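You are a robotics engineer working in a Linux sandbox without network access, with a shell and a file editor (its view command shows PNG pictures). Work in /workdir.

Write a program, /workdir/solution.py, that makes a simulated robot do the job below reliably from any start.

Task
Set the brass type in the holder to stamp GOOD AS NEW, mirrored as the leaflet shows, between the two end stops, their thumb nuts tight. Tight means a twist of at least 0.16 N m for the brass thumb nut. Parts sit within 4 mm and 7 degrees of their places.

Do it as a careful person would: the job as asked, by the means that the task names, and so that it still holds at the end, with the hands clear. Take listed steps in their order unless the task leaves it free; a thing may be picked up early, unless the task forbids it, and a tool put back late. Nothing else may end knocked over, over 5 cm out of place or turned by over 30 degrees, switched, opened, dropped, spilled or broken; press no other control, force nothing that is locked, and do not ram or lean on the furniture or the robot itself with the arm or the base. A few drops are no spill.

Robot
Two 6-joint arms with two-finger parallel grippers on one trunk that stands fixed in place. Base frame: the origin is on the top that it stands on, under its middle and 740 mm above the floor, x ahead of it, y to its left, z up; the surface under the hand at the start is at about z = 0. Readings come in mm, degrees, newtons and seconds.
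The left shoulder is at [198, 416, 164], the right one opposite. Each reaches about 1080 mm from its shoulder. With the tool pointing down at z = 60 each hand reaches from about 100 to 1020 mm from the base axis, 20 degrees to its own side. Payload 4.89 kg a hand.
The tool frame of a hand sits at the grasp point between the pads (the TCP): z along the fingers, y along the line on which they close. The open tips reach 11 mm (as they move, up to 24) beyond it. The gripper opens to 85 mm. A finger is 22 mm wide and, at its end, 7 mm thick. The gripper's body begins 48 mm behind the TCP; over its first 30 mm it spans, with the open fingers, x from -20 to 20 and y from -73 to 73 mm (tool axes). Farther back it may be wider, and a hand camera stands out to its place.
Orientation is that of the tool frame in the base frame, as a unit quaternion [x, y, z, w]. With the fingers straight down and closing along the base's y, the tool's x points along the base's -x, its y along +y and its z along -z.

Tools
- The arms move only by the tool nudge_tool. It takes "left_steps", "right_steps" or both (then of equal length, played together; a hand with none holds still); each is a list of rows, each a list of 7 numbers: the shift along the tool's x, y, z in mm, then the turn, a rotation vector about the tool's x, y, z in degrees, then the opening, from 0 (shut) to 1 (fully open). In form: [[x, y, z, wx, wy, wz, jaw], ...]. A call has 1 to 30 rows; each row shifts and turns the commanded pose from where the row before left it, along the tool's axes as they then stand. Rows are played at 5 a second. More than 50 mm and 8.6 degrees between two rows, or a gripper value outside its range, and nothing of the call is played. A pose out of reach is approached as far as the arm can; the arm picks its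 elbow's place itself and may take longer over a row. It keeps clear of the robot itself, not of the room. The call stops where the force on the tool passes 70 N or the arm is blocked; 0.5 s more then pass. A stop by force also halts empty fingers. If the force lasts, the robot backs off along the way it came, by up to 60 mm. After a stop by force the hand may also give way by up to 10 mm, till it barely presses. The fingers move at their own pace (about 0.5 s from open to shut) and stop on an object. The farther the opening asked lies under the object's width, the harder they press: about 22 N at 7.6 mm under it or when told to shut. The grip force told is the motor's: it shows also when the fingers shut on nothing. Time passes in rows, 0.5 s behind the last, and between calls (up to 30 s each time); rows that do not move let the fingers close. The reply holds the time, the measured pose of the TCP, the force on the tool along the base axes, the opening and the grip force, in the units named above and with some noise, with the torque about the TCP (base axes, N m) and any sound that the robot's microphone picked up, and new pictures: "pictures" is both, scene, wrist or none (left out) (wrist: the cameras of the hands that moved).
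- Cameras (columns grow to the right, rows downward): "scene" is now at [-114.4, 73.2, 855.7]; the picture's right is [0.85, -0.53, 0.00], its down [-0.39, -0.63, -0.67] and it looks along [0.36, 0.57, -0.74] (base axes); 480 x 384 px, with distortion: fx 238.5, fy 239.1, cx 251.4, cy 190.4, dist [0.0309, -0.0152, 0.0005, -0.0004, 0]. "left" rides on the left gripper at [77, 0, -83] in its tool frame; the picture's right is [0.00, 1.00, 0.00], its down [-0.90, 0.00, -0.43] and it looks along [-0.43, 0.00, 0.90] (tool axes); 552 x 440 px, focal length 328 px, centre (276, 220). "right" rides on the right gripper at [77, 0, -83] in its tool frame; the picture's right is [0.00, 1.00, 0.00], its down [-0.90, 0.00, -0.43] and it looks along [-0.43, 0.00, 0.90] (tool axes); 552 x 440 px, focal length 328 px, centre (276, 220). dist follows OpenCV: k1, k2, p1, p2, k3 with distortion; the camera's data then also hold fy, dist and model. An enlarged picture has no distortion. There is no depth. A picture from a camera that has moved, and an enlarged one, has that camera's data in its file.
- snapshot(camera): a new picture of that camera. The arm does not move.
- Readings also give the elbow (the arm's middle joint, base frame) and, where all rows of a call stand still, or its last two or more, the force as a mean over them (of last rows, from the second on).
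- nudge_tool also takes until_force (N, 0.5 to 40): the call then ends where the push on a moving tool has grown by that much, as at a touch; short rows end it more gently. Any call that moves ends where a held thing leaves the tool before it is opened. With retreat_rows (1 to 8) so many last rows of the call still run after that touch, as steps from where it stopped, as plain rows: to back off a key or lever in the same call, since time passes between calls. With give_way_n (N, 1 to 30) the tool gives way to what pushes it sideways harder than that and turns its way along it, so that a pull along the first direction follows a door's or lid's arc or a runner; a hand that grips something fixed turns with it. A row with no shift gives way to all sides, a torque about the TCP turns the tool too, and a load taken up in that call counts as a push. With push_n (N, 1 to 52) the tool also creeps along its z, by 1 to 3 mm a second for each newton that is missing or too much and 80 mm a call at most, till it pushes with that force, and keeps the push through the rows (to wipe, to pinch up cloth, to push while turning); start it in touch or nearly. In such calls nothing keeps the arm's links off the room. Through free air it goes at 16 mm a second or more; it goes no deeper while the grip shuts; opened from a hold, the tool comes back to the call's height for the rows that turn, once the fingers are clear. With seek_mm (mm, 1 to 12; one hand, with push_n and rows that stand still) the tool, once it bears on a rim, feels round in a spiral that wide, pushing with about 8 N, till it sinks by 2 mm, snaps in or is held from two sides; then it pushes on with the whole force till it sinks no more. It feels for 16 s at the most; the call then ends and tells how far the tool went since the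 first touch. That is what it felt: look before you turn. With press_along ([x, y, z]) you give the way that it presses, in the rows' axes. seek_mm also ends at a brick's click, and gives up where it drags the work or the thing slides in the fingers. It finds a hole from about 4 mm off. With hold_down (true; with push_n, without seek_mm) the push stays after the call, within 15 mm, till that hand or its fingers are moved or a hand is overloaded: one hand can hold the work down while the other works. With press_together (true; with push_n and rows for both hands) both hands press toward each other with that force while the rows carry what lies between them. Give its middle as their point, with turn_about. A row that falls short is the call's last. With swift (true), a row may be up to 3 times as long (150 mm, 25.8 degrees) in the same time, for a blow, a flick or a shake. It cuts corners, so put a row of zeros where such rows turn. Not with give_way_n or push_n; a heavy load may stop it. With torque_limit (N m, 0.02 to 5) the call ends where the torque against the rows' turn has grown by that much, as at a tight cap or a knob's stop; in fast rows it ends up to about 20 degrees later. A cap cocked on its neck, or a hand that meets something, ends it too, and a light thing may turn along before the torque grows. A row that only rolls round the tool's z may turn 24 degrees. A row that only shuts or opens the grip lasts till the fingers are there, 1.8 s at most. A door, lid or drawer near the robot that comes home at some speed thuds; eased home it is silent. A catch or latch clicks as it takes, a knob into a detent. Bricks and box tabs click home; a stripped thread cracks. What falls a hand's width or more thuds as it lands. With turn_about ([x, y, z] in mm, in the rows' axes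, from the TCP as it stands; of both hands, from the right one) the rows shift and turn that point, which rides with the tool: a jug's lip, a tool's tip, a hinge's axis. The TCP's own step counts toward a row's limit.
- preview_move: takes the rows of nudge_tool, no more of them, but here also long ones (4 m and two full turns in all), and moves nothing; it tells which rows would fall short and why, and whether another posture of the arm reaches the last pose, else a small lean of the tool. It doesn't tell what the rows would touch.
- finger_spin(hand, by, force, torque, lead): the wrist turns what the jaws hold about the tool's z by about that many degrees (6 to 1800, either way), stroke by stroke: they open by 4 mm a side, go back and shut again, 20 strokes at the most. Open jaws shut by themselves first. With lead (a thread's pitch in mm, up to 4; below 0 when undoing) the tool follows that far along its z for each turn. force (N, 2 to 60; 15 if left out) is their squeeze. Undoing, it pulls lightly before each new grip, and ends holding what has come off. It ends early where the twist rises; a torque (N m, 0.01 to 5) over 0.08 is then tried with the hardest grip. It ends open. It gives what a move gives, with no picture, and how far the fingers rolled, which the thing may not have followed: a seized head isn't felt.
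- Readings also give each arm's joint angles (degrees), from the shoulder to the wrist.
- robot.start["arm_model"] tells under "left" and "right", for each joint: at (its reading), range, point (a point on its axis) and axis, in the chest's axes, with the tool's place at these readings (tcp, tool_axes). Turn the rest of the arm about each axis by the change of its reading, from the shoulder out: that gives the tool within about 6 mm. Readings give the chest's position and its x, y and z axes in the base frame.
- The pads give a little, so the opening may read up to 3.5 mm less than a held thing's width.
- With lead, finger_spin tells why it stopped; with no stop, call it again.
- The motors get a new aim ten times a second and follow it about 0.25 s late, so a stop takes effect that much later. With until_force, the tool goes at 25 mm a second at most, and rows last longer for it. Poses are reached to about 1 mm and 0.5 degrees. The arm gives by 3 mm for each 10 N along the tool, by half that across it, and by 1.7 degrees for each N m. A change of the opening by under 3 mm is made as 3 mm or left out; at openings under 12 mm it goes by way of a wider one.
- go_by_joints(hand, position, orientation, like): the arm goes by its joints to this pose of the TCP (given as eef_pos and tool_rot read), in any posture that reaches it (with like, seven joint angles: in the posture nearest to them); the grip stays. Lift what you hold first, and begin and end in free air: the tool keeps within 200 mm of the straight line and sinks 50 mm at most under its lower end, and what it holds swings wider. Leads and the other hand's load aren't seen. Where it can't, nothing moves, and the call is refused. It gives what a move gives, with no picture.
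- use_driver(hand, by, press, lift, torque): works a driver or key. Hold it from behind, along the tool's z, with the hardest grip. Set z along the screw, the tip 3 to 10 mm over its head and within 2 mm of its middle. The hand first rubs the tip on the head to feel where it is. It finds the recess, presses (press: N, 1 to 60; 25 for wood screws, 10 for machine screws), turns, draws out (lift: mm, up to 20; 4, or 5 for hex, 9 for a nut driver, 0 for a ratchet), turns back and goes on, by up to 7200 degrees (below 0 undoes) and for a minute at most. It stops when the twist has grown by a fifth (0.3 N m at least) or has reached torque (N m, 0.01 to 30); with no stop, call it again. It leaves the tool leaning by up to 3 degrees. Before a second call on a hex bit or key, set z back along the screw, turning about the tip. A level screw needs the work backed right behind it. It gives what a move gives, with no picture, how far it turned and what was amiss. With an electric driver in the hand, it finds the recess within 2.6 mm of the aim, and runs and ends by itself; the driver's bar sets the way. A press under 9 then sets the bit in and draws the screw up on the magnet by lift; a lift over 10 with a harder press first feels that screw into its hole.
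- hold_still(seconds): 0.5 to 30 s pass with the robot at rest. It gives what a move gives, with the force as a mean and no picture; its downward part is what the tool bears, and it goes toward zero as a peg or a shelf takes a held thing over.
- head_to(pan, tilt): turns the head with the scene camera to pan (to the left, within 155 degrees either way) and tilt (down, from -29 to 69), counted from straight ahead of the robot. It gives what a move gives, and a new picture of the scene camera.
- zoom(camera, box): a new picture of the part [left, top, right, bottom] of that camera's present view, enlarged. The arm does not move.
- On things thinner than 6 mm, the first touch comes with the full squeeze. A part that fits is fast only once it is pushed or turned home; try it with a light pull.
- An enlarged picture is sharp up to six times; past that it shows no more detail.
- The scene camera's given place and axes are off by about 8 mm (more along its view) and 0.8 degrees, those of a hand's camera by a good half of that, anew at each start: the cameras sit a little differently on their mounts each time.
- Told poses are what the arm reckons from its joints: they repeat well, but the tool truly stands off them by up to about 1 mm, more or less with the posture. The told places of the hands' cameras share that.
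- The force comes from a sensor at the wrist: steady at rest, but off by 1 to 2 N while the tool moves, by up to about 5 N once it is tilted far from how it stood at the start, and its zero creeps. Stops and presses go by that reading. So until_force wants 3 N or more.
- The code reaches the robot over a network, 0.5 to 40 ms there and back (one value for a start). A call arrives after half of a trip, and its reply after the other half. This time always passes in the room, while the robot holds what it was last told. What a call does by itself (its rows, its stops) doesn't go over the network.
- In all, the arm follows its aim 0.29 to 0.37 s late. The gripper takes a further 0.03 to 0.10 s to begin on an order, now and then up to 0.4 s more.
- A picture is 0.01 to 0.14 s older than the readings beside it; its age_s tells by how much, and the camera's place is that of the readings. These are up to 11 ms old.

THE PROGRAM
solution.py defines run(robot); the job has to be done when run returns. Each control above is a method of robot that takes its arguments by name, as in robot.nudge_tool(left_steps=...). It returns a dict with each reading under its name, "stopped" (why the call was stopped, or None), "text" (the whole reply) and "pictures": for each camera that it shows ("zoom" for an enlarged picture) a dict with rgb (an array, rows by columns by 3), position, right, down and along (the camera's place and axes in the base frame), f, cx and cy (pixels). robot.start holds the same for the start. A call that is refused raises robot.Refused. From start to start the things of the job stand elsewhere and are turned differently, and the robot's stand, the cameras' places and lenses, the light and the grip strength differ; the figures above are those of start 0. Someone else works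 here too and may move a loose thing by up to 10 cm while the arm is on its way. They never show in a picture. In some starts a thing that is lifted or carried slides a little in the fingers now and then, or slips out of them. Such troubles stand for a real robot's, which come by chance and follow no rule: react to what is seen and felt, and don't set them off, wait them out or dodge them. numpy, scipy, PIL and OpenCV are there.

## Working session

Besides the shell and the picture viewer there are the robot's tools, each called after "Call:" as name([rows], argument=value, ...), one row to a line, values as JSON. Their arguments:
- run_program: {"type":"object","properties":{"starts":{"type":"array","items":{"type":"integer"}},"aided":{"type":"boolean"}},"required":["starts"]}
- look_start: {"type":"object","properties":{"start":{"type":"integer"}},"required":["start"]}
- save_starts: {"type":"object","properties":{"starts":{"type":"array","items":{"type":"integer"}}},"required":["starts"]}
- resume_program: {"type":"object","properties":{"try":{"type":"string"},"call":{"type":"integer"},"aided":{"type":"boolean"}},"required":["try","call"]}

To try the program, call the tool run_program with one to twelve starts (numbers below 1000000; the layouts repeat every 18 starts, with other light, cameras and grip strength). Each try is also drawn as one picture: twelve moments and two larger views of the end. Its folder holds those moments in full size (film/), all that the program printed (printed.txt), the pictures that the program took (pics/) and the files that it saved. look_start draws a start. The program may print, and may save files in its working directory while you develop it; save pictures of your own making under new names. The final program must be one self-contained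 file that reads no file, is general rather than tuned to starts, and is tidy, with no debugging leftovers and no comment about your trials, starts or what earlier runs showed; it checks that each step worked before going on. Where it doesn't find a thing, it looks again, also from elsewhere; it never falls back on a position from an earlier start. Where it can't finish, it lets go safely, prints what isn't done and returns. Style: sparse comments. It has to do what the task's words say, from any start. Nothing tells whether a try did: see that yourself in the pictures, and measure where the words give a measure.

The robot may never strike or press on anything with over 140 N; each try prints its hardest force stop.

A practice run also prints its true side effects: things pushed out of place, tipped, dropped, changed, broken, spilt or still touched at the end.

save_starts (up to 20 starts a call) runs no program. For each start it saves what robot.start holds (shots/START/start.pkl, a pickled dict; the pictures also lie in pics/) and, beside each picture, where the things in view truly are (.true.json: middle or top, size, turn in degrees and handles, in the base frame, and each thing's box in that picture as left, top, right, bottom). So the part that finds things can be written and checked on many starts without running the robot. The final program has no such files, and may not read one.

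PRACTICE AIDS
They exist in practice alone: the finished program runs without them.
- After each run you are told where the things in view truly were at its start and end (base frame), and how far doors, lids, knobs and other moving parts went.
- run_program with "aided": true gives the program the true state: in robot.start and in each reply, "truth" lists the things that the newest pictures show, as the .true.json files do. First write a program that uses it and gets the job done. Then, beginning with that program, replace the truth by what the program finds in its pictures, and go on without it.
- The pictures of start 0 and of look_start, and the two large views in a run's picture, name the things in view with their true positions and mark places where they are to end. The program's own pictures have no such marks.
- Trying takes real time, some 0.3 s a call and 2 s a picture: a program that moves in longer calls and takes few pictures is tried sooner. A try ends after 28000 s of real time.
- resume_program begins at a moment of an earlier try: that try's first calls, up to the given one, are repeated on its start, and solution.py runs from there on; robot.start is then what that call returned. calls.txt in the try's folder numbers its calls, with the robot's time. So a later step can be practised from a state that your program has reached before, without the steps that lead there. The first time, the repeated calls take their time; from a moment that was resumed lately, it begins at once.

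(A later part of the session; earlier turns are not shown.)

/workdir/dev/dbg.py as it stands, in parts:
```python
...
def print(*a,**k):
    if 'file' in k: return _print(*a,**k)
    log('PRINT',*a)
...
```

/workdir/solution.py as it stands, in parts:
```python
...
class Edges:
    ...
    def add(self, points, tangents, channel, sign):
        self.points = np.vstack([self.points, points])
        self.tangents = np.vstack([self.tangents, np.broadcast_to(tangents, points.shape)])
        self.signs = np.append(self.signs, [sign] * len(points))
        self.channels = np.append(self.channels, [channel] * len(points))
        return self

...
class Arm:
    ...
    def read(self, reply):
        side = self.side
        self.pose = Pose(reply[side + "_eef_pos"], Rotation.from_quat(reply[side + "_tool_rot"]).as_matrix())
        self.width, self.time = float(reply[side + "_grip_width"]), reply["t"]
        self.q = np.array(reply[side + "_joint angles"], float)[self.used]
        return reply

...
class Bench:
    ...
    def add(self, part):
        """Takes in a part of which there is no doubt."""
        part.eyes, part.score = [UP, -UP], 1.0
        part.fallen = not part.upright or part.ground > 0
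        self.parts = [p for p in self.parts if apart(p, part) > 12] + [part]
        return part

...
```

```bash
cd /workdir/dev; cat src/f_parts.py src/f_search.py
```

```text
# ---------------------------------------------------------------- parts
# A part's frame sits at its middle and is parallel to the holder's once the part is set.

LETTERS = dict(G=19, O=20, D=18, A=17, S=14, N=16, E=15, W=24, I=12, L=13, M=22)
SIZES = {kind: vec(21, width, 23) for kind, width in LETTERS.items()}
SIZES.update(space=vec(21, 12, 19), stop=vec(21, 50, 11), nut=vec(23.3, 23.3, 11))
RELIEF, HOLE_Y, BOARD_Z = 2.0, -13.0, 8.0
LEVEL = np.cos(np.radians(6))

# Outlines of the mirrored glyphs, in tenths of a millimetre.
GLYPHS = {
    "G": "-64,-55 -52,-66 -37,-74 -8,-80 28,-76 56,-62 70,-46 81,-16 82,22 72,60 36,61 36,51 56,49 66,31 70,7 "
         "68,-8 62,-22 52,-31 38,-38 24,-42 -8,-43 -36,-39 -58,-27 -68,-13 -71,12 -65,31 -21,31 -16,12 -8,12 -8,80 "
         "-16,80 -20,66 -72,65 -81,28 -82,-8 -78,-32",
    "O": "-62,-62 -51,-72 -33,-81 -13,-85 16,-85 35,-81 50,-74 65,-62 79,-35 82,-21 82,16 78,35 64,62 53,71 29,82 "
         "7,85 -16,84 -37,79 -57,67 -67,56 -78,33 -82,-1 -78,-34 -72,-48 / -71,-3 -68,17 -58,31 -40,40 -16,44 "
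         "22,44 48,38 63,27 71,6 70,-12 66,-23 59,-31 45,-40 20,-45 -18,-45 -45,-39 -55,-34 -64,-25",
    "D": "-82,-74 -73,-75 -69,-56 39,-55 70,-56 75,-75 82,-75 82,13 77,36 66,53 44,68 11,75 -27,73 -40,69 -59,59 "
         "-73,42 -81,21 / -69,7 -61,24 -41,35 -2,39 27,37 48,30 62,18 69,3 70,-20 -67,-21",
    "A": "-82,-69 -74,-70 -70,-60 82,-14 82,14 -69,60 -74,70 -82,70 -82,14 -74,12 -70,27 -28,16 -28,-31 -29,-36 "
         "-68,-47 -71,-46 -74,-32 -82,-31 / -15,-28 -14,11 57,-10 -14,-31",
    "S": "-76,-54 -31,-54 -32,-45 -55,-41 -60,-38 -67,-25 -71,-12 -71,5 -66,18 -59,26 -46,30 -34,28 -25,21 -4,-29 "
         "8,-44 27,-53 41,-54 59,-51 73,-39 81,-20 83,11 78,44 39,43 40,35 63,28 70,11 71,-4 67,-18 60,-26 45,-29 "
         "37,-25 31,-18 12,28 -4,47 -18,54 -35,55 -53,52 -62,47 -74,35 -82,15 -83,-16",
    "N": "-82,-65 -74,-64 -70,-49 -22,-48 68,-49 72,-50 74,-64 82,-65 82,-22 -21,38 70,38 74,22 82,22 82,65 74,64 "
         "72,52 68,49 -82,49 -82,40 49,-37 -70,-38 -74,-22 -82,-22",
    "E": "-82,-60 -74,-59 -70,-43 67,-42 72,-44 74,-59 82,-60 82,52 41,51 42,44 68,39 70,-10 68,-12 8,-11 8,22 "
         "26,26 26,34 -24,34 -24,26 -5,22 -6,-12 -68,-12 -68,44 -66,47 -38,52 -36,60 -82,59",
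    "W": "-82,-46 70,-92 74,-104 82,-105 82,-42 74,-42 72,-57 68,-58 -24,-28 68,6 68,19 -24,52 69,77 72,76 74,61 "
         "82,59 82,105 74,105 72,94 -82,51 -82,39 16,3 -80,-32",
    "I": "-83,-34 -74,-34 -70,-16 62,-16 70,-16 74,-34 82,-35 83,34 74,34 70,16 -33,16 -70,16 -74,34 -82,35",
    "L": "-83,-49 -75,-50 -71,-37 -67,-36 66,-36 71,-37 73,-48 83,-49 83,6 74,5 69,-11 -68,-11 -70,-10 -70,20 "
         "-68,36 -34,43 -33,50 -82,47",
    "M": "-82,-95 -73,-94 -69,-77 70,-77 74,-95 83,-94 82,-40 -25,-1 82,39 83,95 74,95 70,77 -69,77 -73,94 -82,94 "
         "-82,27 -73,27 -69,45 55,44 -82,-8 -81,-14 54,-64 -67,-65 -71,-64 -74,-47 -81,-46",
}


def strokes(kind):
    return [np.array([pair.split(",") for pair in loop.split()], float) / 10 for loop in GLYPHS[kind].split("/")]


@lru_cache(None)
def glyph_image(kind, step):
    """The glyph's share of each cell, and which cells lie on the face."""
    n, fine = int(17 / step), 8
    size = (2 * n + 1) * fine
    ink, face = np.zeros((2, size, size), np.uint8)

    def cells(xy):
        return np.round(np.array(xy)[:, ::-1] * fine / step + (size - 1) / 2).astype(np.int32)

    cv2.fillPoly(ink, [cells(loop) for loop in strokes(kind)], 255)
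    cv2.fillPoly(face, [cells(vec([-1, -1], [1, -1], [1, 1], [-1, 1]) * (SIZES[kind][:2] / 2 - 0.5))], 255)
    ink, face = (cv2.resize(a, (2 * n + 1,) * 2, interpolation=cv2.INTER_AREA) / np.float32(255) for a in (ink, face))
    return cv2.GaussianBlur(ink, (0, 0), 0.6), face


@lru_cache(None)
def block_edges(kind, sides, face_up):
    """The edges seen from the given side (-1, 0 or 1) along each of the part's axes."""
    high = SIZES[kind] / 2
    low, top = -high, high[2]
    high = high - UP * RELIEF * (kind in LETTERS)
    edges = Edges()
    for i, j in itertools.permutations(range(3), 2):
        k = 3 - i - j
        for s in (-1, 1) if sides[i] else ():
            inner, inked = sides[j] == s, kind in LETTERS and sides[2] == 1
            if inner and i < j:
                continue
            a, b = low.copy(), high.copy()
            a[i] = b[i] = (high if sides[i] > 0 else low)[i]
            a[j] = b[j] = (high if s > 0 else low)[j]
            left = int(np.cross(np.eye(3)[i] * sides[i], np.eye(3)[k])[j] * -s)
            count = int((b[k] - a[k]) / 2.2)
            if (inked and i == 2) or (kind == "stop" and not inner):
                edges.line(a, b, count, "light", -left, 1.5)
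            else:
                edges.line(a, b, count // 2 + 1, "light", 0, 2)
                if not inner:
                    edges.line(a, b, count, "yellow", left, 1.5)
    if kind == "stop" and sides[2]:
        edges.circle([0, HOLE_Y, top * sides[2]], 3.6, 28)
    if kind in LETTERS and sides[2] == 1 and face_up:
        for loop in strokes(kind):
            for a, b in zip(loop, np.roll(loop, -1, 0)):
                if norm(b - a) > 1.5:
                    edges.line([*a, top], [*b, top], int(norm(b - a) / 2) + 1, "light", 1, 0.7)
    return edges


def nut_edges(eye):
    radius, top = SIZES["nut"][0] / 2, SIZES["nut"][2] / 2 * np.sign(eye[2])
    sign = int(np.sign(top))
    near = Edges().circle([0, 0, top], radius, 48, "yellow", sign)
    far = Edges().circle([0, 0, -top], radius, 48, "yellow", sign)
    edges = Edges().circle([0, 0, top], radius, 24).circle([0, 0, top], 3.0, 16)
    for ring, way in ((near, -1), (far, 1)):
        ring = ring.where(way * (ring.points[:, :2] @ eye[:2] - radius ** 2) > 0)
        edges.add(ring.points, ring.tangents, "yellow", sign)
    return edges


@lru_cache(None)
def facets(kind):
    """Points on the part's body, with their outward normals scaled by the area that each stands for."""
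    size = SIZES[kind] - UP * RELIEF * (kind in LETTERS)
    if kind == "nut":
        ring = Edges().circle([0, 0, 0], 1, 16).points
        sides = [(ring * size / 2 + UP * z, ring * np.pi * size[0] * size[2] / 32) for z in (-2.7, 2.7)]
        ends = [(ring * r + UP * s * size[2] / 2, 0 * ring + UP * s * np.pi * size[0] ** 2 / 128)
                for r in (6, 10) for s in (-1, 1)]
        return tuple(np.vstack(column) for column in zip(*sides, *ends))
    cells = grid([0.5], *[np.linspace(-0.4, 0.4, 5)] * 2)
    points = np.vstack([np.roll(cells * [s, 1, 1], i, 1) for i in range(3) for s in (-1, 1)])
    normals = np.where(abs(points) == 0.5, 2 * points, 0) * size.prod() / size / len(cells)
    return points * size - UP * RELIEF / 2 * (kind in LETTERS), normals


class Part:
    def __init__(self, kind, pose, score=0.0):
        self.kind, self.pose, self.score = kind, pose, score
        self.size = SIZES[kind]
        self.eyes, self.rivals = [], []
        self.fallen = False

    def moved(self, pose):
        return Part(self.kind, pose, self.score)

    def seen_from(self, eye):
        if all(norm(eye - other) > 80 for other in self.eyes):
            self.eyes = self.eyes + [eye]

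    @property
    def clear(self):
        return self.score > (0.5 if self.kind in LETTERS else 0.6)

    @property
    def sure(self):
        return self.clear and len(self.eyes) > 1

    @property
    def box(self):
        return Box(self.pose, self.size)

    @property
    def height(self):
        return float(np.ptp(self.hull() @ self.pose.R[2]) if self.kind == "nut" else abs(self.pose.R[2]) @ self.size)

    @property
    def ground(self):
        """The height of what it rests on."""
        z = self.pose.p[2] - self.height / 2
        return min((0.0, BOARD_Z, FLOOR_Z, HIGH_RAIL_Z, z), key=lambda level: abs(level - z) + 3 * (level == z))

    def twins(self):
        """The poses that serve just as well. A nut takes the thread only one way up."""
        turns = {"space": [[0, 0, 180], [0, 180, 0], [180, 0, 0]], "O": [[0, 0, 180]], "stop": [[0, 180, 0]]}
        if self.kind == "nut":
            first = heading(self.pose.R[2]) if abs(self.pose.R[2, 2]) < LEVEL else 0
            return [self.pose * Pose(R=rz(first + a)) for a in range(0, 360, 30)]
        return [self.pose] + [self.pose * Pose(R=turn(t)) for t in turns.get(self.kind, [])]

    def reversed(self):
        """The part with its ends changed round, or the nut with its faces."""
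        return self.moved(self.pose * Pose(R=turn([180, 0, 0]) if self.kind == "nut" else rz(180)))

    @property
    def face_up(self):
        return self.kind in LETTERS and bool(self.pose.R[2, 2] > 0.9)

    @property
    def upright(self):
        return any(pose.R[2, 2] > LEVEL for pose in self.twins())

    @property
    def turns_to_go(self):
        """The quarter turns that it lacks to stand upright."""
        return round(1 - max(pose.R[2, 2] for pose in self.twins()))

    def settled(self):
        """The part, standing flat on the bench on the face that is lowest."""
        up = max(np.vstack([self.pose.R.T, -self.pose.R.T]), key=lambda axis: axis[2])
        axis = np.cross(up, UP)
        part = self.moved(Pose(self.pose.p, turn(axis * angle_between(up, UP) / (norm(axis) + 1e-9)) @ self.pose.R))
        return part.moved(part.pose.at_height(part.height / 2))

    def hull(self):
        """Its corners, in its own frame."""
        if self.kind == "nut":
            radius, _, top = self.size / 2
            return Edges().circle([0, 0, -top], radius, 16).circle([0, 0, top], radius, 16).points
        return np.minimum(Box(Pose(), self.size).corners(), self.size / 2 - UP * RELIEF * (self.kind in LETTERS))

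    def edges(self, view, boxes=()):
        eye = self.pose.inv()(view.camera().p)
        if self.kind == "nut":
            edges = nut_edges(eye)
        else:
            sides = np.sign(eye) * (abs(eye) > self.size / 2 + 0.03 * norm(eye))
            edges = block_edges(self.kind, tuple(int(s) for s in sides), self.face_up)
        return in_sight(view, edges, self.pose, boxes)

    def glyph_match(self, view):
        ink, face = glyph_image(self.kind, 0.5)
        seen = view.rectify(view.light, self.pose * Pose(UP * (self.size[2] / 2 - 0.6)), 17, 0.5)[face > 0.9]
        return float(np.clip(np.corrcoef(seen + 1e-4 * ink[face > 0.9], ink[face > 0.9])[0, 1] / 0.92, 0, 1.1) ** 2)

    def likeness(self, view, boxes=()):
        """From 0 to 1: whether its faces have the right colours in the picture."""
        points, normals = facets(self.kind)
        eye = self.pose.inv()(view.camera().p)
        facing = normals @ eye > 0.3 * norm(eye) * np.linalg.norm(normals, axis=1)
        seen = facing & unhidden(view, self.pose(points), boxes)
        if seen.sum() < 10:
            return 0.0
        if self.face_up:
            return self.glyph_match(view)
        uv = view.project(self.pose(points[seen]))
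        yellow, light = sample(view.yellow, uv), sample(view.light, uv)
        if self.kind == "stop":
            return float(((yellow < 0.25) & (light < 4.9)).mean())
        brass = np.clip((yellow - 0.35) / 0.2 + 3 * sample(view.glare, uv), 0, 1)
        if self.kind not in LETTERS:
            return float(brass.mean() ** 0.5)
        faces, values = np.sign(normals[seen]) @ [1, 2, 3], []
        for face in set(faces):
            ink = ((yellow < 0.38) & (light < 4.5))[faces == face]
            if len(ink) > 9 and face == 3:
                values.append(min(ink.mean() / 0.35, 1) * (0.85 + 0.25 * self.glyph_match(view)))
            elif len(ink) > 9:
                grazing = 1.6 - 3.2 * abs(eye[int(abs(face)) - 1]) / norm(eye)
                values.append(max(min(1.4 - 2.5 * ink.mean(), brass[faces == face].mean() ** 0.25), grazing))
        return float(max(min(values, default=0), 0))

    def fitted(self, view, sigma=(4, 4, 1, 0, 0, 8), reaches=(2, 1.5, 1, 0.7, 0.5), frame=None, boxes=()):
        """The part, shifted and turned along the frame's axes to lie on its edges in the picture."""
        about = Pose(self.pose.p, frame)
        local = about.inv() * self.pose
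        sight = (view, self.edges(view, boxes), lambda x: (about * small_move(x) * local, None))
        x, share = fit_edges([sight], np.zeros(6), np.maximum(sigma, 1e-3), reaches)
        part = self.moved(about * small_move(x) * local)
        part.score = share * part.likeness(view, boxes) * min(len(sight[1].points) / 50, 1)
        return part


def apart(a, b):
    return norm(a.pose.p[:2] - b.pose.p[:2])


def attitudes(kind):
    """The ways in which a part other than a letter can lie."""
    return [turn(t) for t in ([0, 0, 0], [0, 90, 0], [90, 0, 0])[:dict(space=3, stop=2, nut=1)[kind]]]


def grounds_under(view, uv, holder):
    """The heights on which a thing in that place of the picture may rest: bench, wooden board or holder."""
    grounds = []
    for z, inner, outer in ((PLATE_Z, 22, 40), (FLOOR_Z, 0, 14), (HIGH_RAIL_Z, 0, 22)):
        x, y, _ = abs(holder.inv()(view.on_plane(uv, z + 15)))
        grounds += [z] * bool(inner <= x < outer and y < HOLDER_END + 5)
    if grounds and grounds != [PLATE_Z]:
        return grounds
    ring = Edges().circle(view.on_plane(uv, 14), 23, 48).points
    ring = view.project(ring[view.shows(ring)])
    yellow = sample(view.yellow, ring)[sample(view.light, ring) > 4.3]
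    wood, grey = ((yellow > 0.25) & (yellow < 0.6)).sum(), (yellow < 0.25).sum()
    return [0.0] * bool(3 * grey >= wood) + (grounds or [BOARD_Z] * bool(3 * wood >= grey))


@lru_cache(None)
def glyph_bank():
    names, inks, faces = [], [], []
    for kind, yaw in itertools.product(LETTERS, range(0, 360, 6)):
        ink, face = (cv2.warpAffine(a, cv2.getRotationMatrix2D((17, 17), yaw, 1), (35, 35)).ravel()
                     for a in glyph_image(kind, 1.0))
        ink = ink - face @ ink / face.sum()
        names.append((kind, yaw))
        inks.append(face * ink / np.sqrt(face @ ink ** 2))
        faces.append(face)
    return names, np.array(inks), np.array(faces)


def glyph_spots(view):
    """Places in the picture with thin bright yellowish strokes on a dark ground."""
    scale = view.scale(view.on_plane([WIDTH / 2, HEIGHT / 2], 27))
    shrink = min(2.0 / scale, 1.0)
    light, yellow = (cv2.resize(a, None, fx=shrink, fy=shrink, interpolation=cv2.INTER_AREA)
                     for a in (view.light, view.yellow))
    k = scale * shrink
    ground = cv2.morphologyEx(light, cv2.MORPH_OPEN, np.ones((int(3.2 * k) * 2 + 1,) * 2))
    bright = (light - ground > 0.45) & (ground < 4.7) & (yellow > 0.2)
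    ink = cv2.GaussianBlur(bright.astype(np.float32), (0, 0), 6 * k)
    peaks = (ink > 0.1) & (ink == cv2.dilate(ink, np.ones((int(6 * k) * 2 + 1,) * 2)))
    spots = np.argwhere(peaks)[:, ::-1] / shrink
    return spots[sample(view.gripper, spots) < 0.5]


def read_letter(view, uv, ground):
    """The upright letter at that place of the picture, or None."""
    top = view.on_plane(uv, ground + 23)
    patch = view.rectify(view.blurred("green", round(0.3 * view.scale(top), 1) + 0.1), Pose(top), 23, 1.0)
    windows = np.lib.stride_tricks.sliding_window_view(patch - patch.mean(), (35, 35)).reshape(-1, 35 * 35).T
    names, inks, faces = glyph_bank()
    spread = faces @ windows ** 2 - (faces @ windows) ** 2 / faces.sum(1, keepdims=True)
    match = inks @ windows / np.sqrt(np.maximum(spread, 0) + 1e3)
    tried = []
    for i in np.argsort(-match.max(1))[:40]:
        kind, yaw = names[i]
        fresh = all(p.kind != kind or abs(wrap(p.pose.yaw - yaw)) > 30 for p in tried)
        if fresh and match[i].max() > max(0.6, match.max() - 0.12) and len(tried) < 4:
            shift = np.array(divmod(match[i].argmax(), 13)) - 6
            tried.append(Part(kind, Pose(top + [*shift, -11.5], rz(yaw))).fitted(view, reaches=(1.2, 1, 0.7, 0.5)))
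    return max(tried, key=lambda p: p.likeness(view) + 0.3 * p.score, default=None)


def match_outline(view, uv, ground, kinds):
    """Parts of these kinds, lying so that their outline is like that of the patch of pixels."""
    eye = view.camera().p
    ways = Edges().circle([0, 0, 0], 1, 24).points[:, :2]
    extent = (view.on_plane(outline(uv)[:, 0], ground)[:, :2] @ ways.T).max(0)
    spins = np.array([rz(yaw) for yaw in range(0, 360, 6)])
    guesses = []
    for kind in kinds:
        for R, top_only in itertools.product(attitudes(kind), (False, True) if kind == "space" else (False,)):
            part = Part(kind, Pose(R=R))
            centre = view.on_plane(uv.mean(0), ground + part.height / 2)
            corners = part.pose(part.hull())
            rays = centre + corners[(corners[:, 2] > 0) | (not top_only)] @ spins.transpose(0, 2, 1) - eye
            miss = extent - ((eye + rays * (ground - eye[2]) / rays[..., 2:])[..., :2] @ ways.T).max(1)
            shifts = miss @ ways / 12
            miss -= shifts @ ways.T
            cost = miss.std(1) + 0.5 * abs(miss.mean(1))
            lowest = np.flatnonzero((cost <= np.roll(cost, 1)) & (cost < np.roll(cost, -1)))
            lowest = lowest[np.argsort(cost[lowest])][:1 if kind == "nut" else 2]
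            guesses += [(cost[i], part.moved(Pose(centre + [*shifts[i], 0], spins[i] @ R))) for i in lowest]
    least = min(cost for cost, _ in guesses)
    return [part for cost, part in guesses if cost < min(least + 0.6, 2.5)]


def patches(view):
    """Patches of pixels that may be brass parts or end stops, with the kinds they may be."""
    area = view.scale(view.on_plane([WIDTH / 2, HEIGHT / 2], 10)) ** 2
    free = view.gripper == 0
    masks = [(view.yellow + view.glare > level, ["space", "nut"]) for level in (0.3, 0.56)]
    masks += [((view.light < level) & (view.yellow < 0.3), ["stop"]) for level in (4.2, 4.55, 4.85)]
    for mask, kinds in masks:
        for uv in blobs(cv2.morphologyEx((mask & free).astype(np.uint8), cv2.MORPH_OPEN, np.ones((3, 3))), 100 * area):
            if len(uv) < 2500 * area:
                yield uv, kinds


def find_parts(view, holder, expected=()):
    """The loose parts that the picture shows, but for letters that have fallen over."""
    found = [read_letter(view, uv, z) for uv in glyph_spots(view) for z in grounds_under(view, uv, holder)]
    found = [p for p in found if p and p.score > 0.4]
    shapes = [outline(view.project(p.box.corners(2))) for p in found]
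    for uv, kinds in patches(view):
        if all(cv2.pointPolygonTest(shape, uv.mean(0), False) < 0 for shape in shapes):
            for z in grounds_under(view, uv.mean(0), holder):
                found += [p.fitted(view) for p in match_outline(view, uv, z, kinds)]
    found += [p.fitted(view) for p in expected if view.inside(p.pose.p)]
    found += [p.reversed().fitted(view) for p in found if p.kind == "stop" and p.score > 0.3]
    parts, skin = [], holder(holder_skin())
    for part in sorted(found, key=lambda p: -p.score):
        if part.score > 0.4 and all(apart(part, p) > 11 for p in parts) and part.box.distance(skin).min() > -2.5:
            parts.append(part)
    return parts


# ---------------------------------------------------------------- parts that have fallen

CUBE_TURNS = Rotation.create_group("O").as_matrix()


def covered(view, hulls):
    mask = np.zeros((HEIGHT, WIDTH), np.uint8)
    for corners in hulls:
        if (view.camera().inv()(corners)[:, 2] > 10).all():
            cv2.fillConvexPoly(mask, outline(view.project(corners)), 1)
    return mask > 0


def evidence(view, kind, holder, others):
    """For each pixel from -1 to 1: whether it has the colour of such a part."""
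    if kind == "stop":
        value = np.where(view.yellow < 0.3, np.clip((4.3 - view.light) / 0.3, -1, 1), -1)
    else:
        wood = view.yellow[(view.yellow > 0.3) & (view.yellow < 0.56) & (view.light > 4.3)]
        level = np.median(wood) + 0.08 if len(wood) > 0.12 * WIDTH * HEIGHT else 0.36
        value = np.clip((view.yellow - level) / 0.07, -1, 1)
        if kind in LETTERS:
            plate = covered(view, [Box(holder * Pose([0, y, 4]), [76, 52, 8]).corners() for y in range(-127, 130, 51)])
            value = np.where(view.light < 3.8, np.maximum(value, np.where(plate, 0.1, 0.7)), value)
    known = covered(view, [part.pose(part.hull()) for part in others]) | (view.gripper > 0)
    value = np.where(known, 0, value).astype(np.float32)
    value[[0, -1]] = value[:, [0, -1]] = -0.3
    return cv2.GaussianBlur(value, (0, 0), 3)


def rough_poses(views, kind, point, holder, others):
    """Poses near the point in which the part best covers the pixels of its colour in all the views."""
    rng = np.random.default_rng(0)
    points, normals = facets(kind)
    images = [evidence(view, kind, holder, others) for view in views]
    p, R = point + rng.normal(0, 12, (3000, 3)), Rotation.random(3000, rng).as_matrix()
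    for spread in (6, 5, 4, 3, 2.5, 2, 1.5, 1.2, 1, 0.7, 0.5):
        there, outward = p[:, None] + points @ R.transpose(0, 2, 1), normals @ R.transpose(0, 2, 1)
        score = -30 * np.maximum(-there[..., 2].min(1), 0) - 10 * np.maximum(np.linalg.norm(p - point, axis=1) - 20, 0)
        for view, image in zip(views, images):
            way = view.camera().p - p
            area = np.maximum(np.einsum("nkj,nj->nk", outward, way / np.linalg.norm(way, axis=1, keepdims=True)), 0)
            u, v = np.moveaxis(np.clip(view.project(there).round(), 0, [WIDTH - 1, HEIGHT - 1]).astype(int), -1, 0)
            score += (area * image[v, u]).sum(1)
        best = np.argsort(-score)[:200]
        kept = p[best], R[best]
        p = np.vstack([kept[0], np.repeat(kept[0], 6, 0) + rng.normal(0, spread, (1200, 3))])
        jolts = Rotation.from_rotvec(rng.normal(0, spread / 14, (1200, 3))).as_matrix()
        R = np.vstack([kept[1], jolts @ np.repeat(kept[1], 6, 0)])
    poses = []
    for pose in map(Pose, *kept):
        if len(poses) < 3 and all(abs(q.R.T @ pose.R).max(0).min() < 0.96 for q in poses):
            poses.append(pose)
    return poses


def fitted_freely(part, views, boxes):
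    about = Pose(part.pose.p)
    local = about.inv() * part.pose
    sights = [(view, part.edges(view, boxes), lambda x: (about * small_move(x) * local, None)) for view in views]
    x, _ = fit_edges(sights, np.zeros(6), [3, 3, 3, 12, 12, 12], (3, 2, 1.5, 1))
    part = part.moved(about * small_move(x) * local)
    scores = [part.fitted(view, (1, 1, 0.5, 0, 0, 0), (1, 0.7), boxes=boxes).score for view in views]
    part.score = 0.7 * np.mean(scores) + 0.3 * min(scores)
    return part


def locate(views, kind, point, holder, others, found):
    """The part of that kind near the point, in any attitude. Its rivals are the attitudes that fit nearly as well."""
    boxes = holder_boxes(holder) + [part.box for part in others]
    body = Pose(-UP * RELIEF / 2 * (kind in LETTERS))
    size = SIZES[kind] - UP * RELIEF * (kind in LETTERS)
    turns = [R for R in CUBE_TURNS if abs(abs(R) @ size - size).max() < 4.1][:1 if kind == "nut" else None]
    rough = rough_poses(views, kind, point, holder, others)
    poses = [pose * body * Pose(R=R) * body.inv() for pose in rough for R in turns]
    in_channel = [holder * Pose([0, holder.inv()(point)[1] + y, FLOOR_Z + SIZES[kind][2] / 2]) for y in (-5, 0, 5)]
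    poses += [pose for pose in [p.pose for p in found if p.kind == kind] + in_channel if norm(pose.p - point) < 35]
    part, *rest = sorted((fitted_freely(Part(kind, pose), views, boxes) for pose in poses), key=lambda p: -p.score)
    part.rivals = [p for p in rest if kind in LETTERS and p.score > part.score - 0.25]
    return part.reversed() if kind == "nut" and part.pose.R[2, 2] < 0 else part
```

```bash
cd /workdir; python3 - <<'E'
import ast,re
s=open('solution.py').read(); t=ast.parse(s)
names=set()
for n in ast.walk(t):
    if isinstance(n,(ast.FunctionDef,ast.ClassDef)): names.add(n.name)
for n in t.body:
    if isinstance(n,ast.Assign):
        for x in ast.walk(n.targets[0]):
            if isinstance(x,ast.Name): names.add(x.id)
print([n for n in names if len(re.findall(r'\b'+n+r'\b',s))<2 and not n.startswith('__')])
E
cmp solution.py dev/final_055.py
```

```text
[]
```

Call:
run_program(starts=[183,184,185,186,187,188])

```text
start 183: the program ran to its end; ended at 1084 s after 679 calls; force stops 0; side effects: none; picture: runs/055_start183/film.png
truly, at the start (base frame, mm): letter g type middle [254.0, 364.0, 20.0], turned -76.0 degrees; letter o type middle [147.0, -181.0, 20.0], turned -95.0 degrees; letter o type middle [303.0, 420.0, 20.0], turned -99.0 degrees; letter d type middle [206.0, -132.0, 20.0], turned -95.0 degrees; blank type space middle [462.0, 66.0, 10.0], turned -164.0 degrees; letter a type middle [196.0, 437.0, 20.0], turned -99.0 degrees; letter s type middle [255.0, -190.0, 20.0], turned -95.0 degrees; blank type space middle [164.0, 112.0, 10.0], turned -31.0 degrees; letter n type middle [205.0, 390.0, 20.0], turned -179.0 degrees; letter e type middle [201.0, -185.0, 20.0], turned -95.0 degrees;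 letter w type middle [250.0, 429.0, 20.0], turned -99.0 degrees; black end stop middle [416.0, -3.0, 6.0], turned -111.0 degrees; black end stop middle [379.0, 224.0, 6.0], turned 75.0 degrees; brass thumb nut middle [398.0, 78.0, 6.0], turned -88.0 degrees; brass thumb nut middle [360.0, 136.0, 6.0], turned -117.0 degrees; leaflet middle [585.0, 121.0, 133.0], turned -90.0 degrees
truly, at the end (base frame, mm): letter g type middle [259.0, 14.0, 34.0], turned -90.0 degrees; letter o type middle [259.0, 34.0, 34.0], turned -90.0 degrees; letter o type middle [259.0, 54.0, 34.0], turned -90.0 degrees; letter d type middle [259.0, 73.0, 34.0], turned -90.0 degrees; blank type space middle [259.0, 132.0, 32.0], turned -90.0 degrees; letter a type middle [259.0, 103.0, 34.0], turned -90.0 degrees; letter s type middle [259.0, 119.0, 34.0], turned -90.0 degrees; blank type space middle [259.0, 88.0, 32.0], turned 90.0 degrees; letter n type middle [259.0, 146.0, 34.0], turned -90.0 degrees; letter e type middle [259.0, 161.0, 34.0], turned -90.0 degrees; letter w type middle [259.0, 181.0, 34.0], turned -91.0 degrees; black end stop middle [259.0, -20.0, 28.0], turned -90.0 degrees; black end stop middle [259.0, 220.0, 28.0], turned 90.0 degrees; brass thumb nut middle [259.0, 233.0, 38.0], turned -36.0 degrees; brass thumb nut middle [259.0, -33.0, 38.0], turned -42.0 degrees; letter l type middle [313.0, -141.0, 20.0], turned -95.0 degrees
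the E slipped out of the fingers
the fingers do not get round the E

start 184: the program ran to its end; ended at 788 s after 590 calls; force stops 0; side effects: none; picture: runs/055_start184/film.png
truly, at the start (base frame, mm): letter g type middle [245.0, 352.0, 20.0], turned -124.0 degrees; letter o type middle [209.0, -161.0, 20.0], turned 130.0 degrees; letter o type middle [306.0, 427.0, 20.0], turned -88.0 degrees; letter d type middle [254.0, -96.0, 20.0], turned -87.0 degrees; blank type space middle [434.0, 493.0, 10.0], turned 159.0 degrees; letter e type middle [257.0, -149.0, 20.0], turned -87.0 degrees; letter w type middle [252.0, 424.0, 20.0], turned -88.0 degrees; black end stop middle [416.0, 25.0, 6.0], turned -88.0 degrees; black end stop middle [390.0, 282.0, 6.0], turned 138.0 degrees; brass thumb nut middle [399.0, 120.0, 6.0], turned -21.0 degrees; brass thumb nut middle [405.0, 221.0, 6.0], turned 14.0 degrees; leaflet middle [549.0, 249.0, 133.0], turned -90.0 degrees; dark heel lift middle [369.0, -244.0, 5.0], turned -80.0 degrees; black rubber heel tip middle [459.0, -329.0, 5.0], turned -90.0 degrees; type board middle [280.0, 398.0, 6.0], turned -88.0 degrees; type board middle [283.0, -121.0, 6.0], turned -87.0 degrees
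truly, at the end (base frame, mm): letter g type middle [309.0, 65.0, 34.0], turned -90.0 degrees; letter o type middle [309.0, 104.0, 34.0], turned -90.0 degrees; letter o type middle [309.0, 84.0, 34.0], turned -90.0 degrees; letter d type middle [309.0, 123.0, 34.0], turned -90.0 degrees; blank type space middle [309.0, 182.0, 32.0], turned 90.0 degrees; letter a type middle [309.0, 153.0, 34.0], turned -89.0 degrees; blank type space middle [309.0, 138.0, 32.0], turned 90.0 degrees; letter n type middle [309.0, 196.0, 34.0], turned -90.0 degrees; letter w type middle [309.0, 231.0, 34.0], turned -90.0 degrees; black end stop middle [309.0, 30.0, 27.0], turned -90.0 degrees; black end stop middle [308.0, 322.0, 17.0], turned 92.0 degrees; brass thumb nut middle [399.0, 120.0, 6.0], turned -21.0 degrees; brass thumb nut middle [309.0, 17.0, 38.0], turned 80.0 degrees; letter i type middle [306.0, 383.0, 20.0], turned -86.0 degrees; type board middle [278.0, 409.0, 6.0], turned -86.0 degrees; leaflet middle [549.0, 249.0, 133.0], turned -90.0 degrees
the S slipped out of the fingers
the stop slipped out of the fingers
the grip on the stop is wrong
row 2 steps farther than a row can; nothing moved
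row 2 steps farther than a row can; nothing moved
row 2 steps farther than a row can; nothing moved
row 2 steps farther than a row can; nothing moved
row 2 steps farther than a row can; nothing moved
row 2 steps farther than a row can; nothing moved
row 2 steps farther than a row can; nothing moved
row 2 steps farther than a row can; nothing moved
row 2 steps farther than a row can; nothing moved
row 2 steps farther than a row can; nothing moved
row 2 steps farther than a row can; nothing moved
row 2 steps farther than a row can; nothing moved
row 2 steps farther than a row can; nothing moved
row 2 steps farther than a row can; nothing moved
row 2 steps farther than a row can; nothing moved
row 2 steps farther than a row can; nothing moved
row 2 steps farther than a row can; nothing moved
row 2 steps farther than a row can; nothing moved
row 2 steps farther than a row can; nothing moved
the stop could not be set; not set: stop, nut

start 185: the program ran to its end; ended at 1008 s after 535 calls; force stops 0; side effects: none; picture: runs/055_start185/film.png
truly, at the start (base frame, mm): letter g type middle [324.0, 355.0, 20.0], turned -92.0 degrees; letter o type middle [282.0, -209.0, 20.0], turned -88.0 degrees; letter o type middle [374.0, 392.0, 20.0], turned -88.0 degrees; letter d type middle [333.0, -153.0, 20.0], turned -88.0 degrees; blank type space middle [124.0, 250.0, 10.0], turned -112.0 degrees; letter a type middle [257.0, 397.0, 20.0], turned 107.0 degrees; letter s type middle [389.0, -205.0, 20.0], turned -88.0 degrees; blank type space middle [148.0, -160.0, 10.0], turned 100.0 degrees; letter n type middle [268.0, 334.0, 20.0], turned -88.0 degrees; letter e type middle [335.0, -207.0, 20.0], turned -88.0 degrees; letter w type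 middle [320.0, 390.0, 20.0], turned -88.0 degrees; black end stop middle [432.0, 2.0, 6.0], turned -120.0 degrees; black end stop middle [450.0, 200.0, 6.0], turned 105.0 degrees; brass thumb nut middle [433.0, 73.0, 6.0], turned -87.0 degrees; brass thumb nut middle [396.0, 183.0, 6.0], turned -50.0 degrees; leaflet middle [596.0, 126.0, 133.0], turned -88.0 degrees
truly, at the end (base frame, mm): letter g type middle [308.0, 15.0, 34.0], turned -90.0 degrees; letter o type middle [309.0, 35.0, 34.0], turned -90.0 degrees; letter o type middle [309.0, 55.0, 34.0], turned 90.0 degrees; letter d type middle [309.0, 74.0, 34.0], turned -90.0 degrees; blank type space middle [309.0, 132.0, 32.0], turned -90.0 degrees; letter a type middle [309.0, 104.0, 34.0], turned -90.0 degrees; letter s type middle [309.0, 119.0, 34.0], turned -90.0 degrees; blank type space middle [309.0, 89.0, 32.0], turned 90.0 degrees; letter n type middle [309.0, 146.0, 34.0], turned -90.0 degrees; letter e type middle [309.0, 162.0, 34.0], turned -90.0 degrees; letter w type middle [309.0, 181.0, 34.0], turned -90.0 degrees; black end stop middle [309.0, 221.0, 28.0], turned 90.0 degrees; black end stop middle [309.0, -21.0, 28.0], turned -90.0 degrees; brass thumb nut middle [309.0, -33.0, 38.0], turned -12.0 degrees; brass thumb nut middle [309.0, 233.0, 38.0], turned 21.0 degrees; letter l type middle [441.0, -149.0, 20.0], turned -88.0 degrees
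the D sits askew in the fingers

start 186: the program ran to its end; ended at 960 s after 587 calls; force stops 0; side effects: none; picture: runs/055_start186/film.png
truly, at the start (base frame, mm): letter g type middle [271.0, 383.0, 20.0], turned -87.0 degrees; letter o type middle [318.0, -125.0, 20.0], turned -93.0 degrees; letter o type middle [322.0, 440.0, 20.0], turned -87.0 degrees; letter d type middle [391.0, -59.0, 20.0], turned 164.0 degrees; letter s type middle [412.0, -133.0, 20.0], turned -120.0 degrees; blank type space middle [495.0, 296.0, 10.0], turned -128.0 degrees; letter e type middle [372.0, -128.0, 20.0], turned -93.0 degrees; black end stop middle [485.0, 54.0, 6.0], turned -153.0 degrees; black end stop middle [445.0, 226.0, 6.0], turned 92.0 degrees; brass thumb nut middle [459.0, 119.0, 6.0], turned -63.0 degrees; brass thumb nut middle [457.0, 166.0, 6.0], turned 129.0 degrees; leaflet middle [633.0, 150.0, 133.0], turned -90.0 degrees; letter l type middle [482.0, -80.0, 20.0], turned -93.0 degrees; type board middle [400.0, -102.0, 6.0], turned -93.0 degrees; letter m type middle [321.0, -71.0, 20.0], turned -93.0 degrees; dark heel lift middle [369.0, -244.0, 5.0], turned -80.0 degrees
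truly, at the end (base frame, mm):

start 187: the program ran to its end; ended at 934 s after 564 calls; force stops 0; side effects: none; picture: runs/055_start187/film.png
truly, at the start (base frame, mm): letter g type middle [280.0, 382.0, 20.0], turned -87.0 degrees; letter o type middle [156.0, -157.0, 20.0], turned -91.0 degrees; letter o type middle [331.0, 439.0, 20.0], turned -87.0 degrees; letter d type middle [223.0, -86.0, 20.0], turned -36.0 degrees; blank type space middle [221.0, 211.0, 10.0], turned -65.0 degrees; letter a type middle [223.0, 433.0, 20.0], turned -87.0 degrees; letter s type middle [272.0, -149.0, 20.0], turned 0.0 degrees; blank type space middle [405.0, 69.0, 10.0], turned 170.0 degrees; letter n type middle [226.0, 379.0, 20.0], turned -87.0 degrees; letter e type middle [210.0, -157.0, 20.0], turned -91.0 degrees; letter w type middle [277.0, 436.0, 20.0], turned -87.0 degrees; black end stop middle [431.0, 4.0, 6.0], turned -113.0 degrees; black end stop middle [382.0, 273.0, 6.0], turned 76.0 degrees; brass thumb nut middle [418.0, 143.0, 6.0], turned 155.0 degrees; brass thumb nut middle [412.0, 208.0, 6.0], turned -65.0 degrees; leaflet middle [568.0, 138.0, 133.0], turned -92.0 degrees
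truly, at the end (base frame, mm): letter g type middle [309.0, 64.0, 34.0], turned -90.0 degrees; letter o type middle [309.0, 104.0, 34.0], turned -90.0 degrees; letter o type middle [309.0, 84.0, 34.0], turned 90.0 degrees; letter d type middle [309.0, 123.0, 34.0], turned -90.0 degrees; blank type space middle [309.0, 181.0, 32.0], turned -90.0 degrees; letter a type middle [309.0, 153.0, 34.0], turned -90.0 degrees; letter s type middle [309.0, 168.0, 34.0], turned -90.0 degrees; blank type space middle [309.0, 138.0, 32.0], turned -90.0 degrees; letter n type middle [309.0, 195.0, 34.0], turned -90.0 degrees; letter e type middle [309.0, 211.0, 34.0], turned -90.0 degrees; letter w type middle [309.0, 230.0, 34.0], turned -90.0 degrees; black end stop middle [309.0, 30.0, 28.0], turned -90.0 degrees; black end stop middle [309.0, 270.0, 28.0], turned 90.0 degrees; brass thumb nut middle [309.0, 283.0, 38.0], turned -141.0 degrees; brass thumb nut middle [309.0, 17.0, 38.0], turned 7.0 degrees; leaflet middle [568.0, 138.0, 133.0], turned -92.0 degrees
the stop has been moved

start 188: the program ran to its end; ended at 974 s after 599 calls; force stops 0; side effects: none; picture: runs/055_start188/film.png
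truly, at the start (base frame, mm): letter g type middle [315.0, 336.0, 20.0], turned -93.0 degrees; letter o type middle [235.0, -172.0, 20.0], turned -100.0 degrees; letter o type middle [372.0, 386.0, 20.0], turned -93.0 degrees; letter d type middle [297.0, -129.0, 20.0], turned -100.0 degrees; blank type space middle [119.0, 250.0, 10.0], turned -124.0 degrees; letter a type middle [264.0, 393.0, 20.0], turned -93.0 degrees; letter s type middle [341.0, -191.0, 20.0], turned -100.0 degrees; blank type space middle [330.0, 98.0, 10.0], turned -71.0 degrees; letter n type middle [261.0, 339.0, 20.0], turned -93.0 degrees; letter e type middle [288.0, -182.0, 20.0], turned -100.0 degrees; letter w type middle [305.0, 403.0, 20.0], turned 138.0 degrees; black end stop middle [427.0, -2.0, 6.0], turned -112.0 degrees; black end stop middle [419.0, 176.0, 6.0], turned 100.0 degrees; brass thumb nut middle [356.0, 180.0, 6.0], turned -10.0 degrees; brass thumb nut middle [406.0, 119.0, 6.0], turned -77.0 degrees; leaflet middle [585.0, 139.0, 133.0], turned -90.0 degrees
truly, at the end (base frame, mm): letter g type middle [259.0, 14.0, 34.0], turned -90.0 degrees; letter o type middle [259.0, 34.0, 34.0], turned -90.0 degrees; letter o type middle [259.0, 54.0, 34.0], turned 90.0 degrees; letter d type middle [259.0, 73.0, 34.0], turned -90.0 degrees; blank type space middle [259.0, 132.0, 32.0], turned -90.0 degrees; letter a type middle [259.0, 103.0, 34.0], turned -90.0 degrees; letter s type middle [259.0, 119.0, 34.0], turned -90.0 degrees; blank type space middle [259.0, 89.0, 32.0], turned -90.0 degrees; letter n type middle [259.0, 146.0, 34.0], turned -90.0 degrees; letter e type middle [259.0, 162.0, 34.0], turned -90.0 degrees; letter w type middle [259.0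, 181.0, 34.0], turned -90.0 degrees; black end stop middle [259.0, -20.0, 28.0], turned -90.0 degrees; black end stop middle [259.0, 220.0, 28.0], turned 90.0 degrees; brass thumb nut middle [259.0, -33.0, 38.0], turned 74.0 degrees; brass thumb nut middle [259.0, 233.0, 38.0], turned -84.0 degrees; letter m type middle [244.0, -119.0, 20.0], turned -100.0 degrees
the D sits askew in the fingers
the A sits askew in the fingers
the A sits askew in the fingers
```

View /workdir/runs/055_start184/film.png

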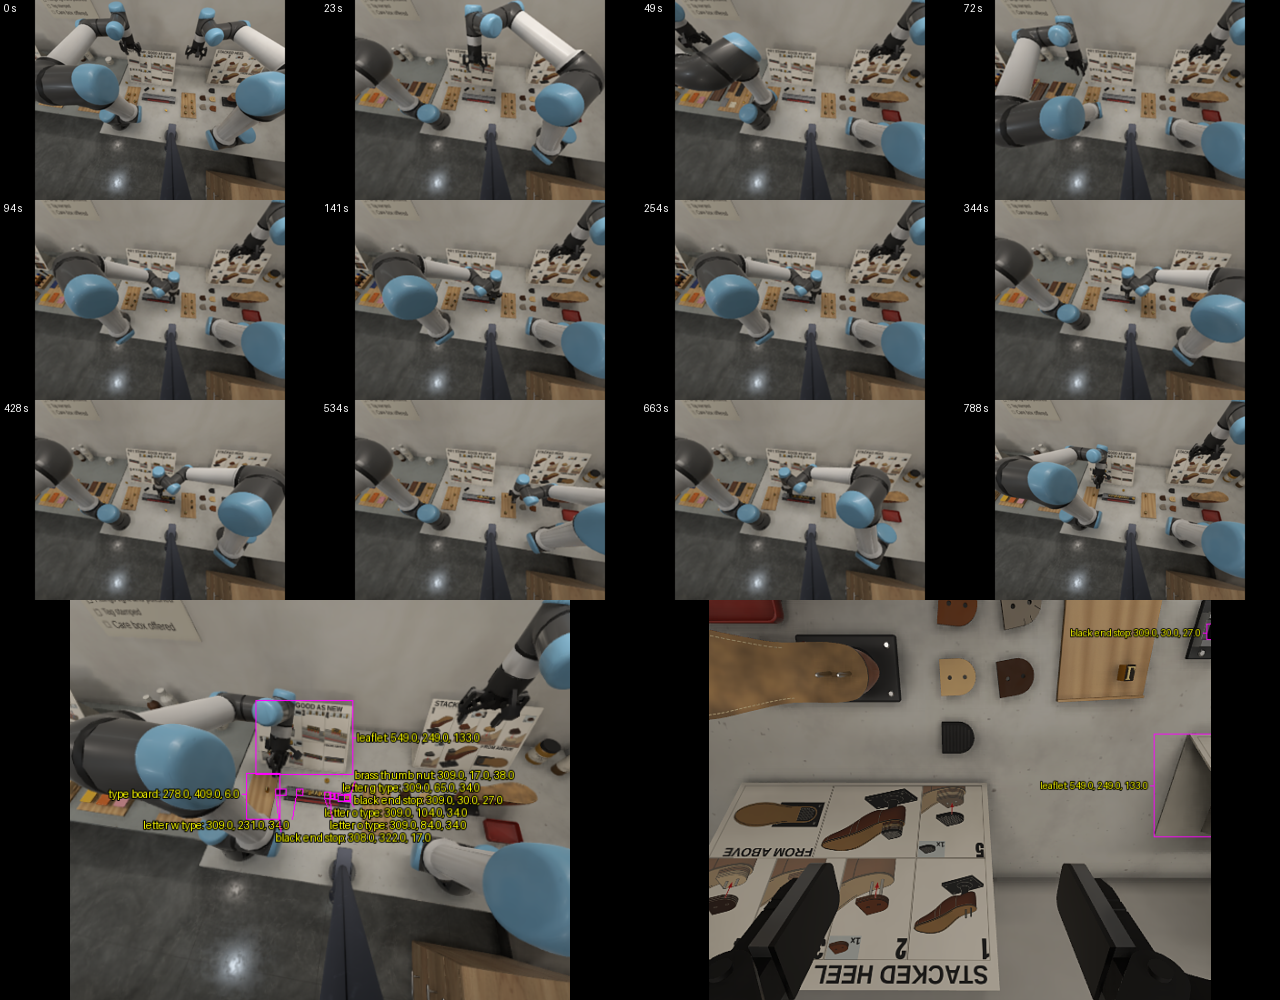

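View /workdir/runs/055_start186/film.png

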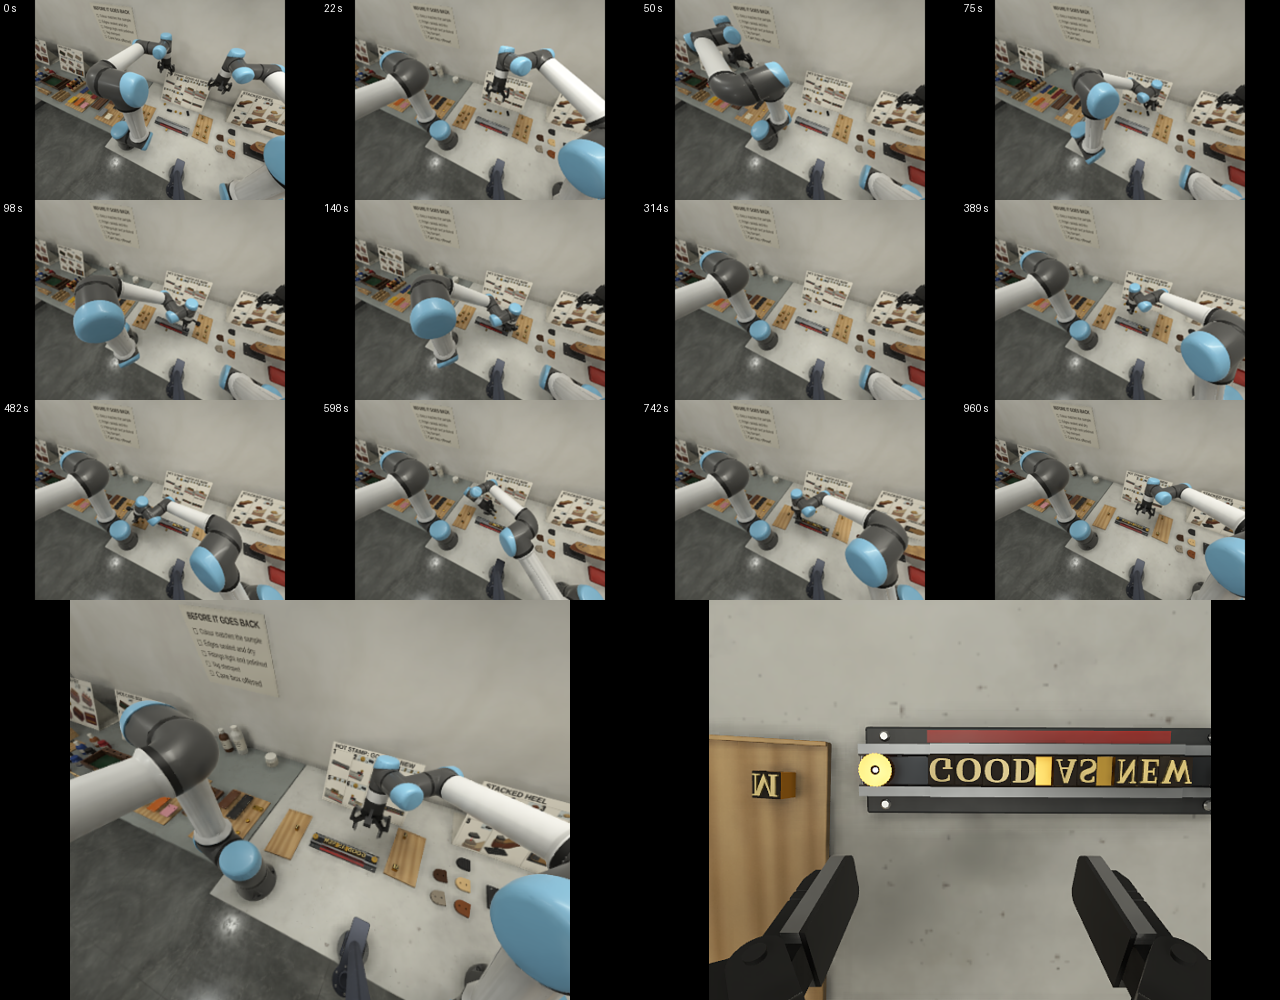

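```bash
cd /workdir; tail -90 runs/055_start184/calls.txt | awk '{printf "%s:%s:%s  ",$1,$2,$4} END{print ""}'; ls runs/055_start184 runs/055_start184/pics | tail -30; tail -5 runs/055_start186/calls.txt
```

```text
482:711.6:zoom  483:711.6:zoom  484:711.7:zoom  485:711.7:zoom  486:713.9:preview_move  487:718.4:nudge_tool  488:719.7:nudge_tool  489:725.0:nudge_tool  490:725.1:preview_move  491:729.0:nudge_tool  492:730.3:nudge_tool  493:732.2:nudge_tool  494:732.2:preview_move  495:734.1:nudge_tool  496:734.1:zoom  497:734.1:zoom  498:734.1:zoom  499:734.1:zoom  500:736.0:preview_move  501:739.5:nudge_tool  502:739.5:zoom  503:739.5:preview_move  504:743.0:nudge_tool  505:743.1:zoom  506:743.1:preview_move  507:746.6:nudge_tool  508:746.6:zoom  509:746.6:preview_move  510:751.7:nudge_tool  511:751.7:zoom  512:755.9:nudge_tool  513:756.0:preview_move  514:756.0:preview_move  515:757.9:nudge_tool  516:757.9:zoom  517:758.4:preview_move  518:758.4:preview_move  519:760.5:nudge_tool  520:760.5:zoom  521:764.0:nudge_tool  522:765.7:nudge_tool  523:767.8:nudge_tool  524:769.3:nudge_tool  525:770.0:preview_move  526:770.0:preview_move  527:770.7:preview_move  528:770.7:preview_move  529:771.2:preview_move  530:771.3:preview_move  531:771.8:preview_move  532:771.8:preview_move  533:772.5:preview_move  534:772.5:preview_move  535:773.6:preview_move  536:773.6:preview_move  537:774.4:preview_move  538:774.4:preview_move  539:775.2:preview_move  540:775.2:preview_move  541:776.0:preview_move  542:776.0:preview_move  543:776.7:preview_move  544:776.7:preview_move  545:777.2:preview_move  546:777.2:preview_move  547:777.8:preview_move  548:777.8:preview_move  549:778.6:preview_move  550:778.6:preview_move  551:779.3:preview_move  552:779.3:preview_move  553:780.0:preview_move  554:780.0:preview_move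  555:780.8:preview_move  556:780.8:preview_move  557:781.8:preview_move  558:781.9:preview_move  559:782.9:preview_move  560:782.9:preview_move  561:783.7:preview_move  562:783.7:preview_move  563:784.5:preview_move  564:784.5:preview_move  565:785.4:preview_move  566:785.4:preview_move  567:786.4:preview_move  568:786.4:preview_move  569:786.9:preview_move  570:786.9:preview_move  571:788.4:nudge_tool  
510_zoom.json
510_zoom.png
522_zoom.json
522_zoom.png
523_zoom.json
523_zoom.png
524_zoom.json
524_zoom.png
525_zoom.json
525_zoom.png
536_zoom.json
536_zoom.png
537_zoom.json
537_zoom.png
538_zoom.json
538_zoom.png
539_zoom.json
539_zoom.png
543_zoom.json
543_zoom.png
546_zoom.json
546_zoom.png
549_zoom.json
549_zoom.png
552_zoom.json
552_zoom.png
557_zoom.json
557_zoom.png
561_zoom.json
561_zoom.png
583 957.5 s zoom
584 957.6 s preview_move
585 959.4 s nudge_tool
586 959.4 s zoom
587 959.5 s zoom
```

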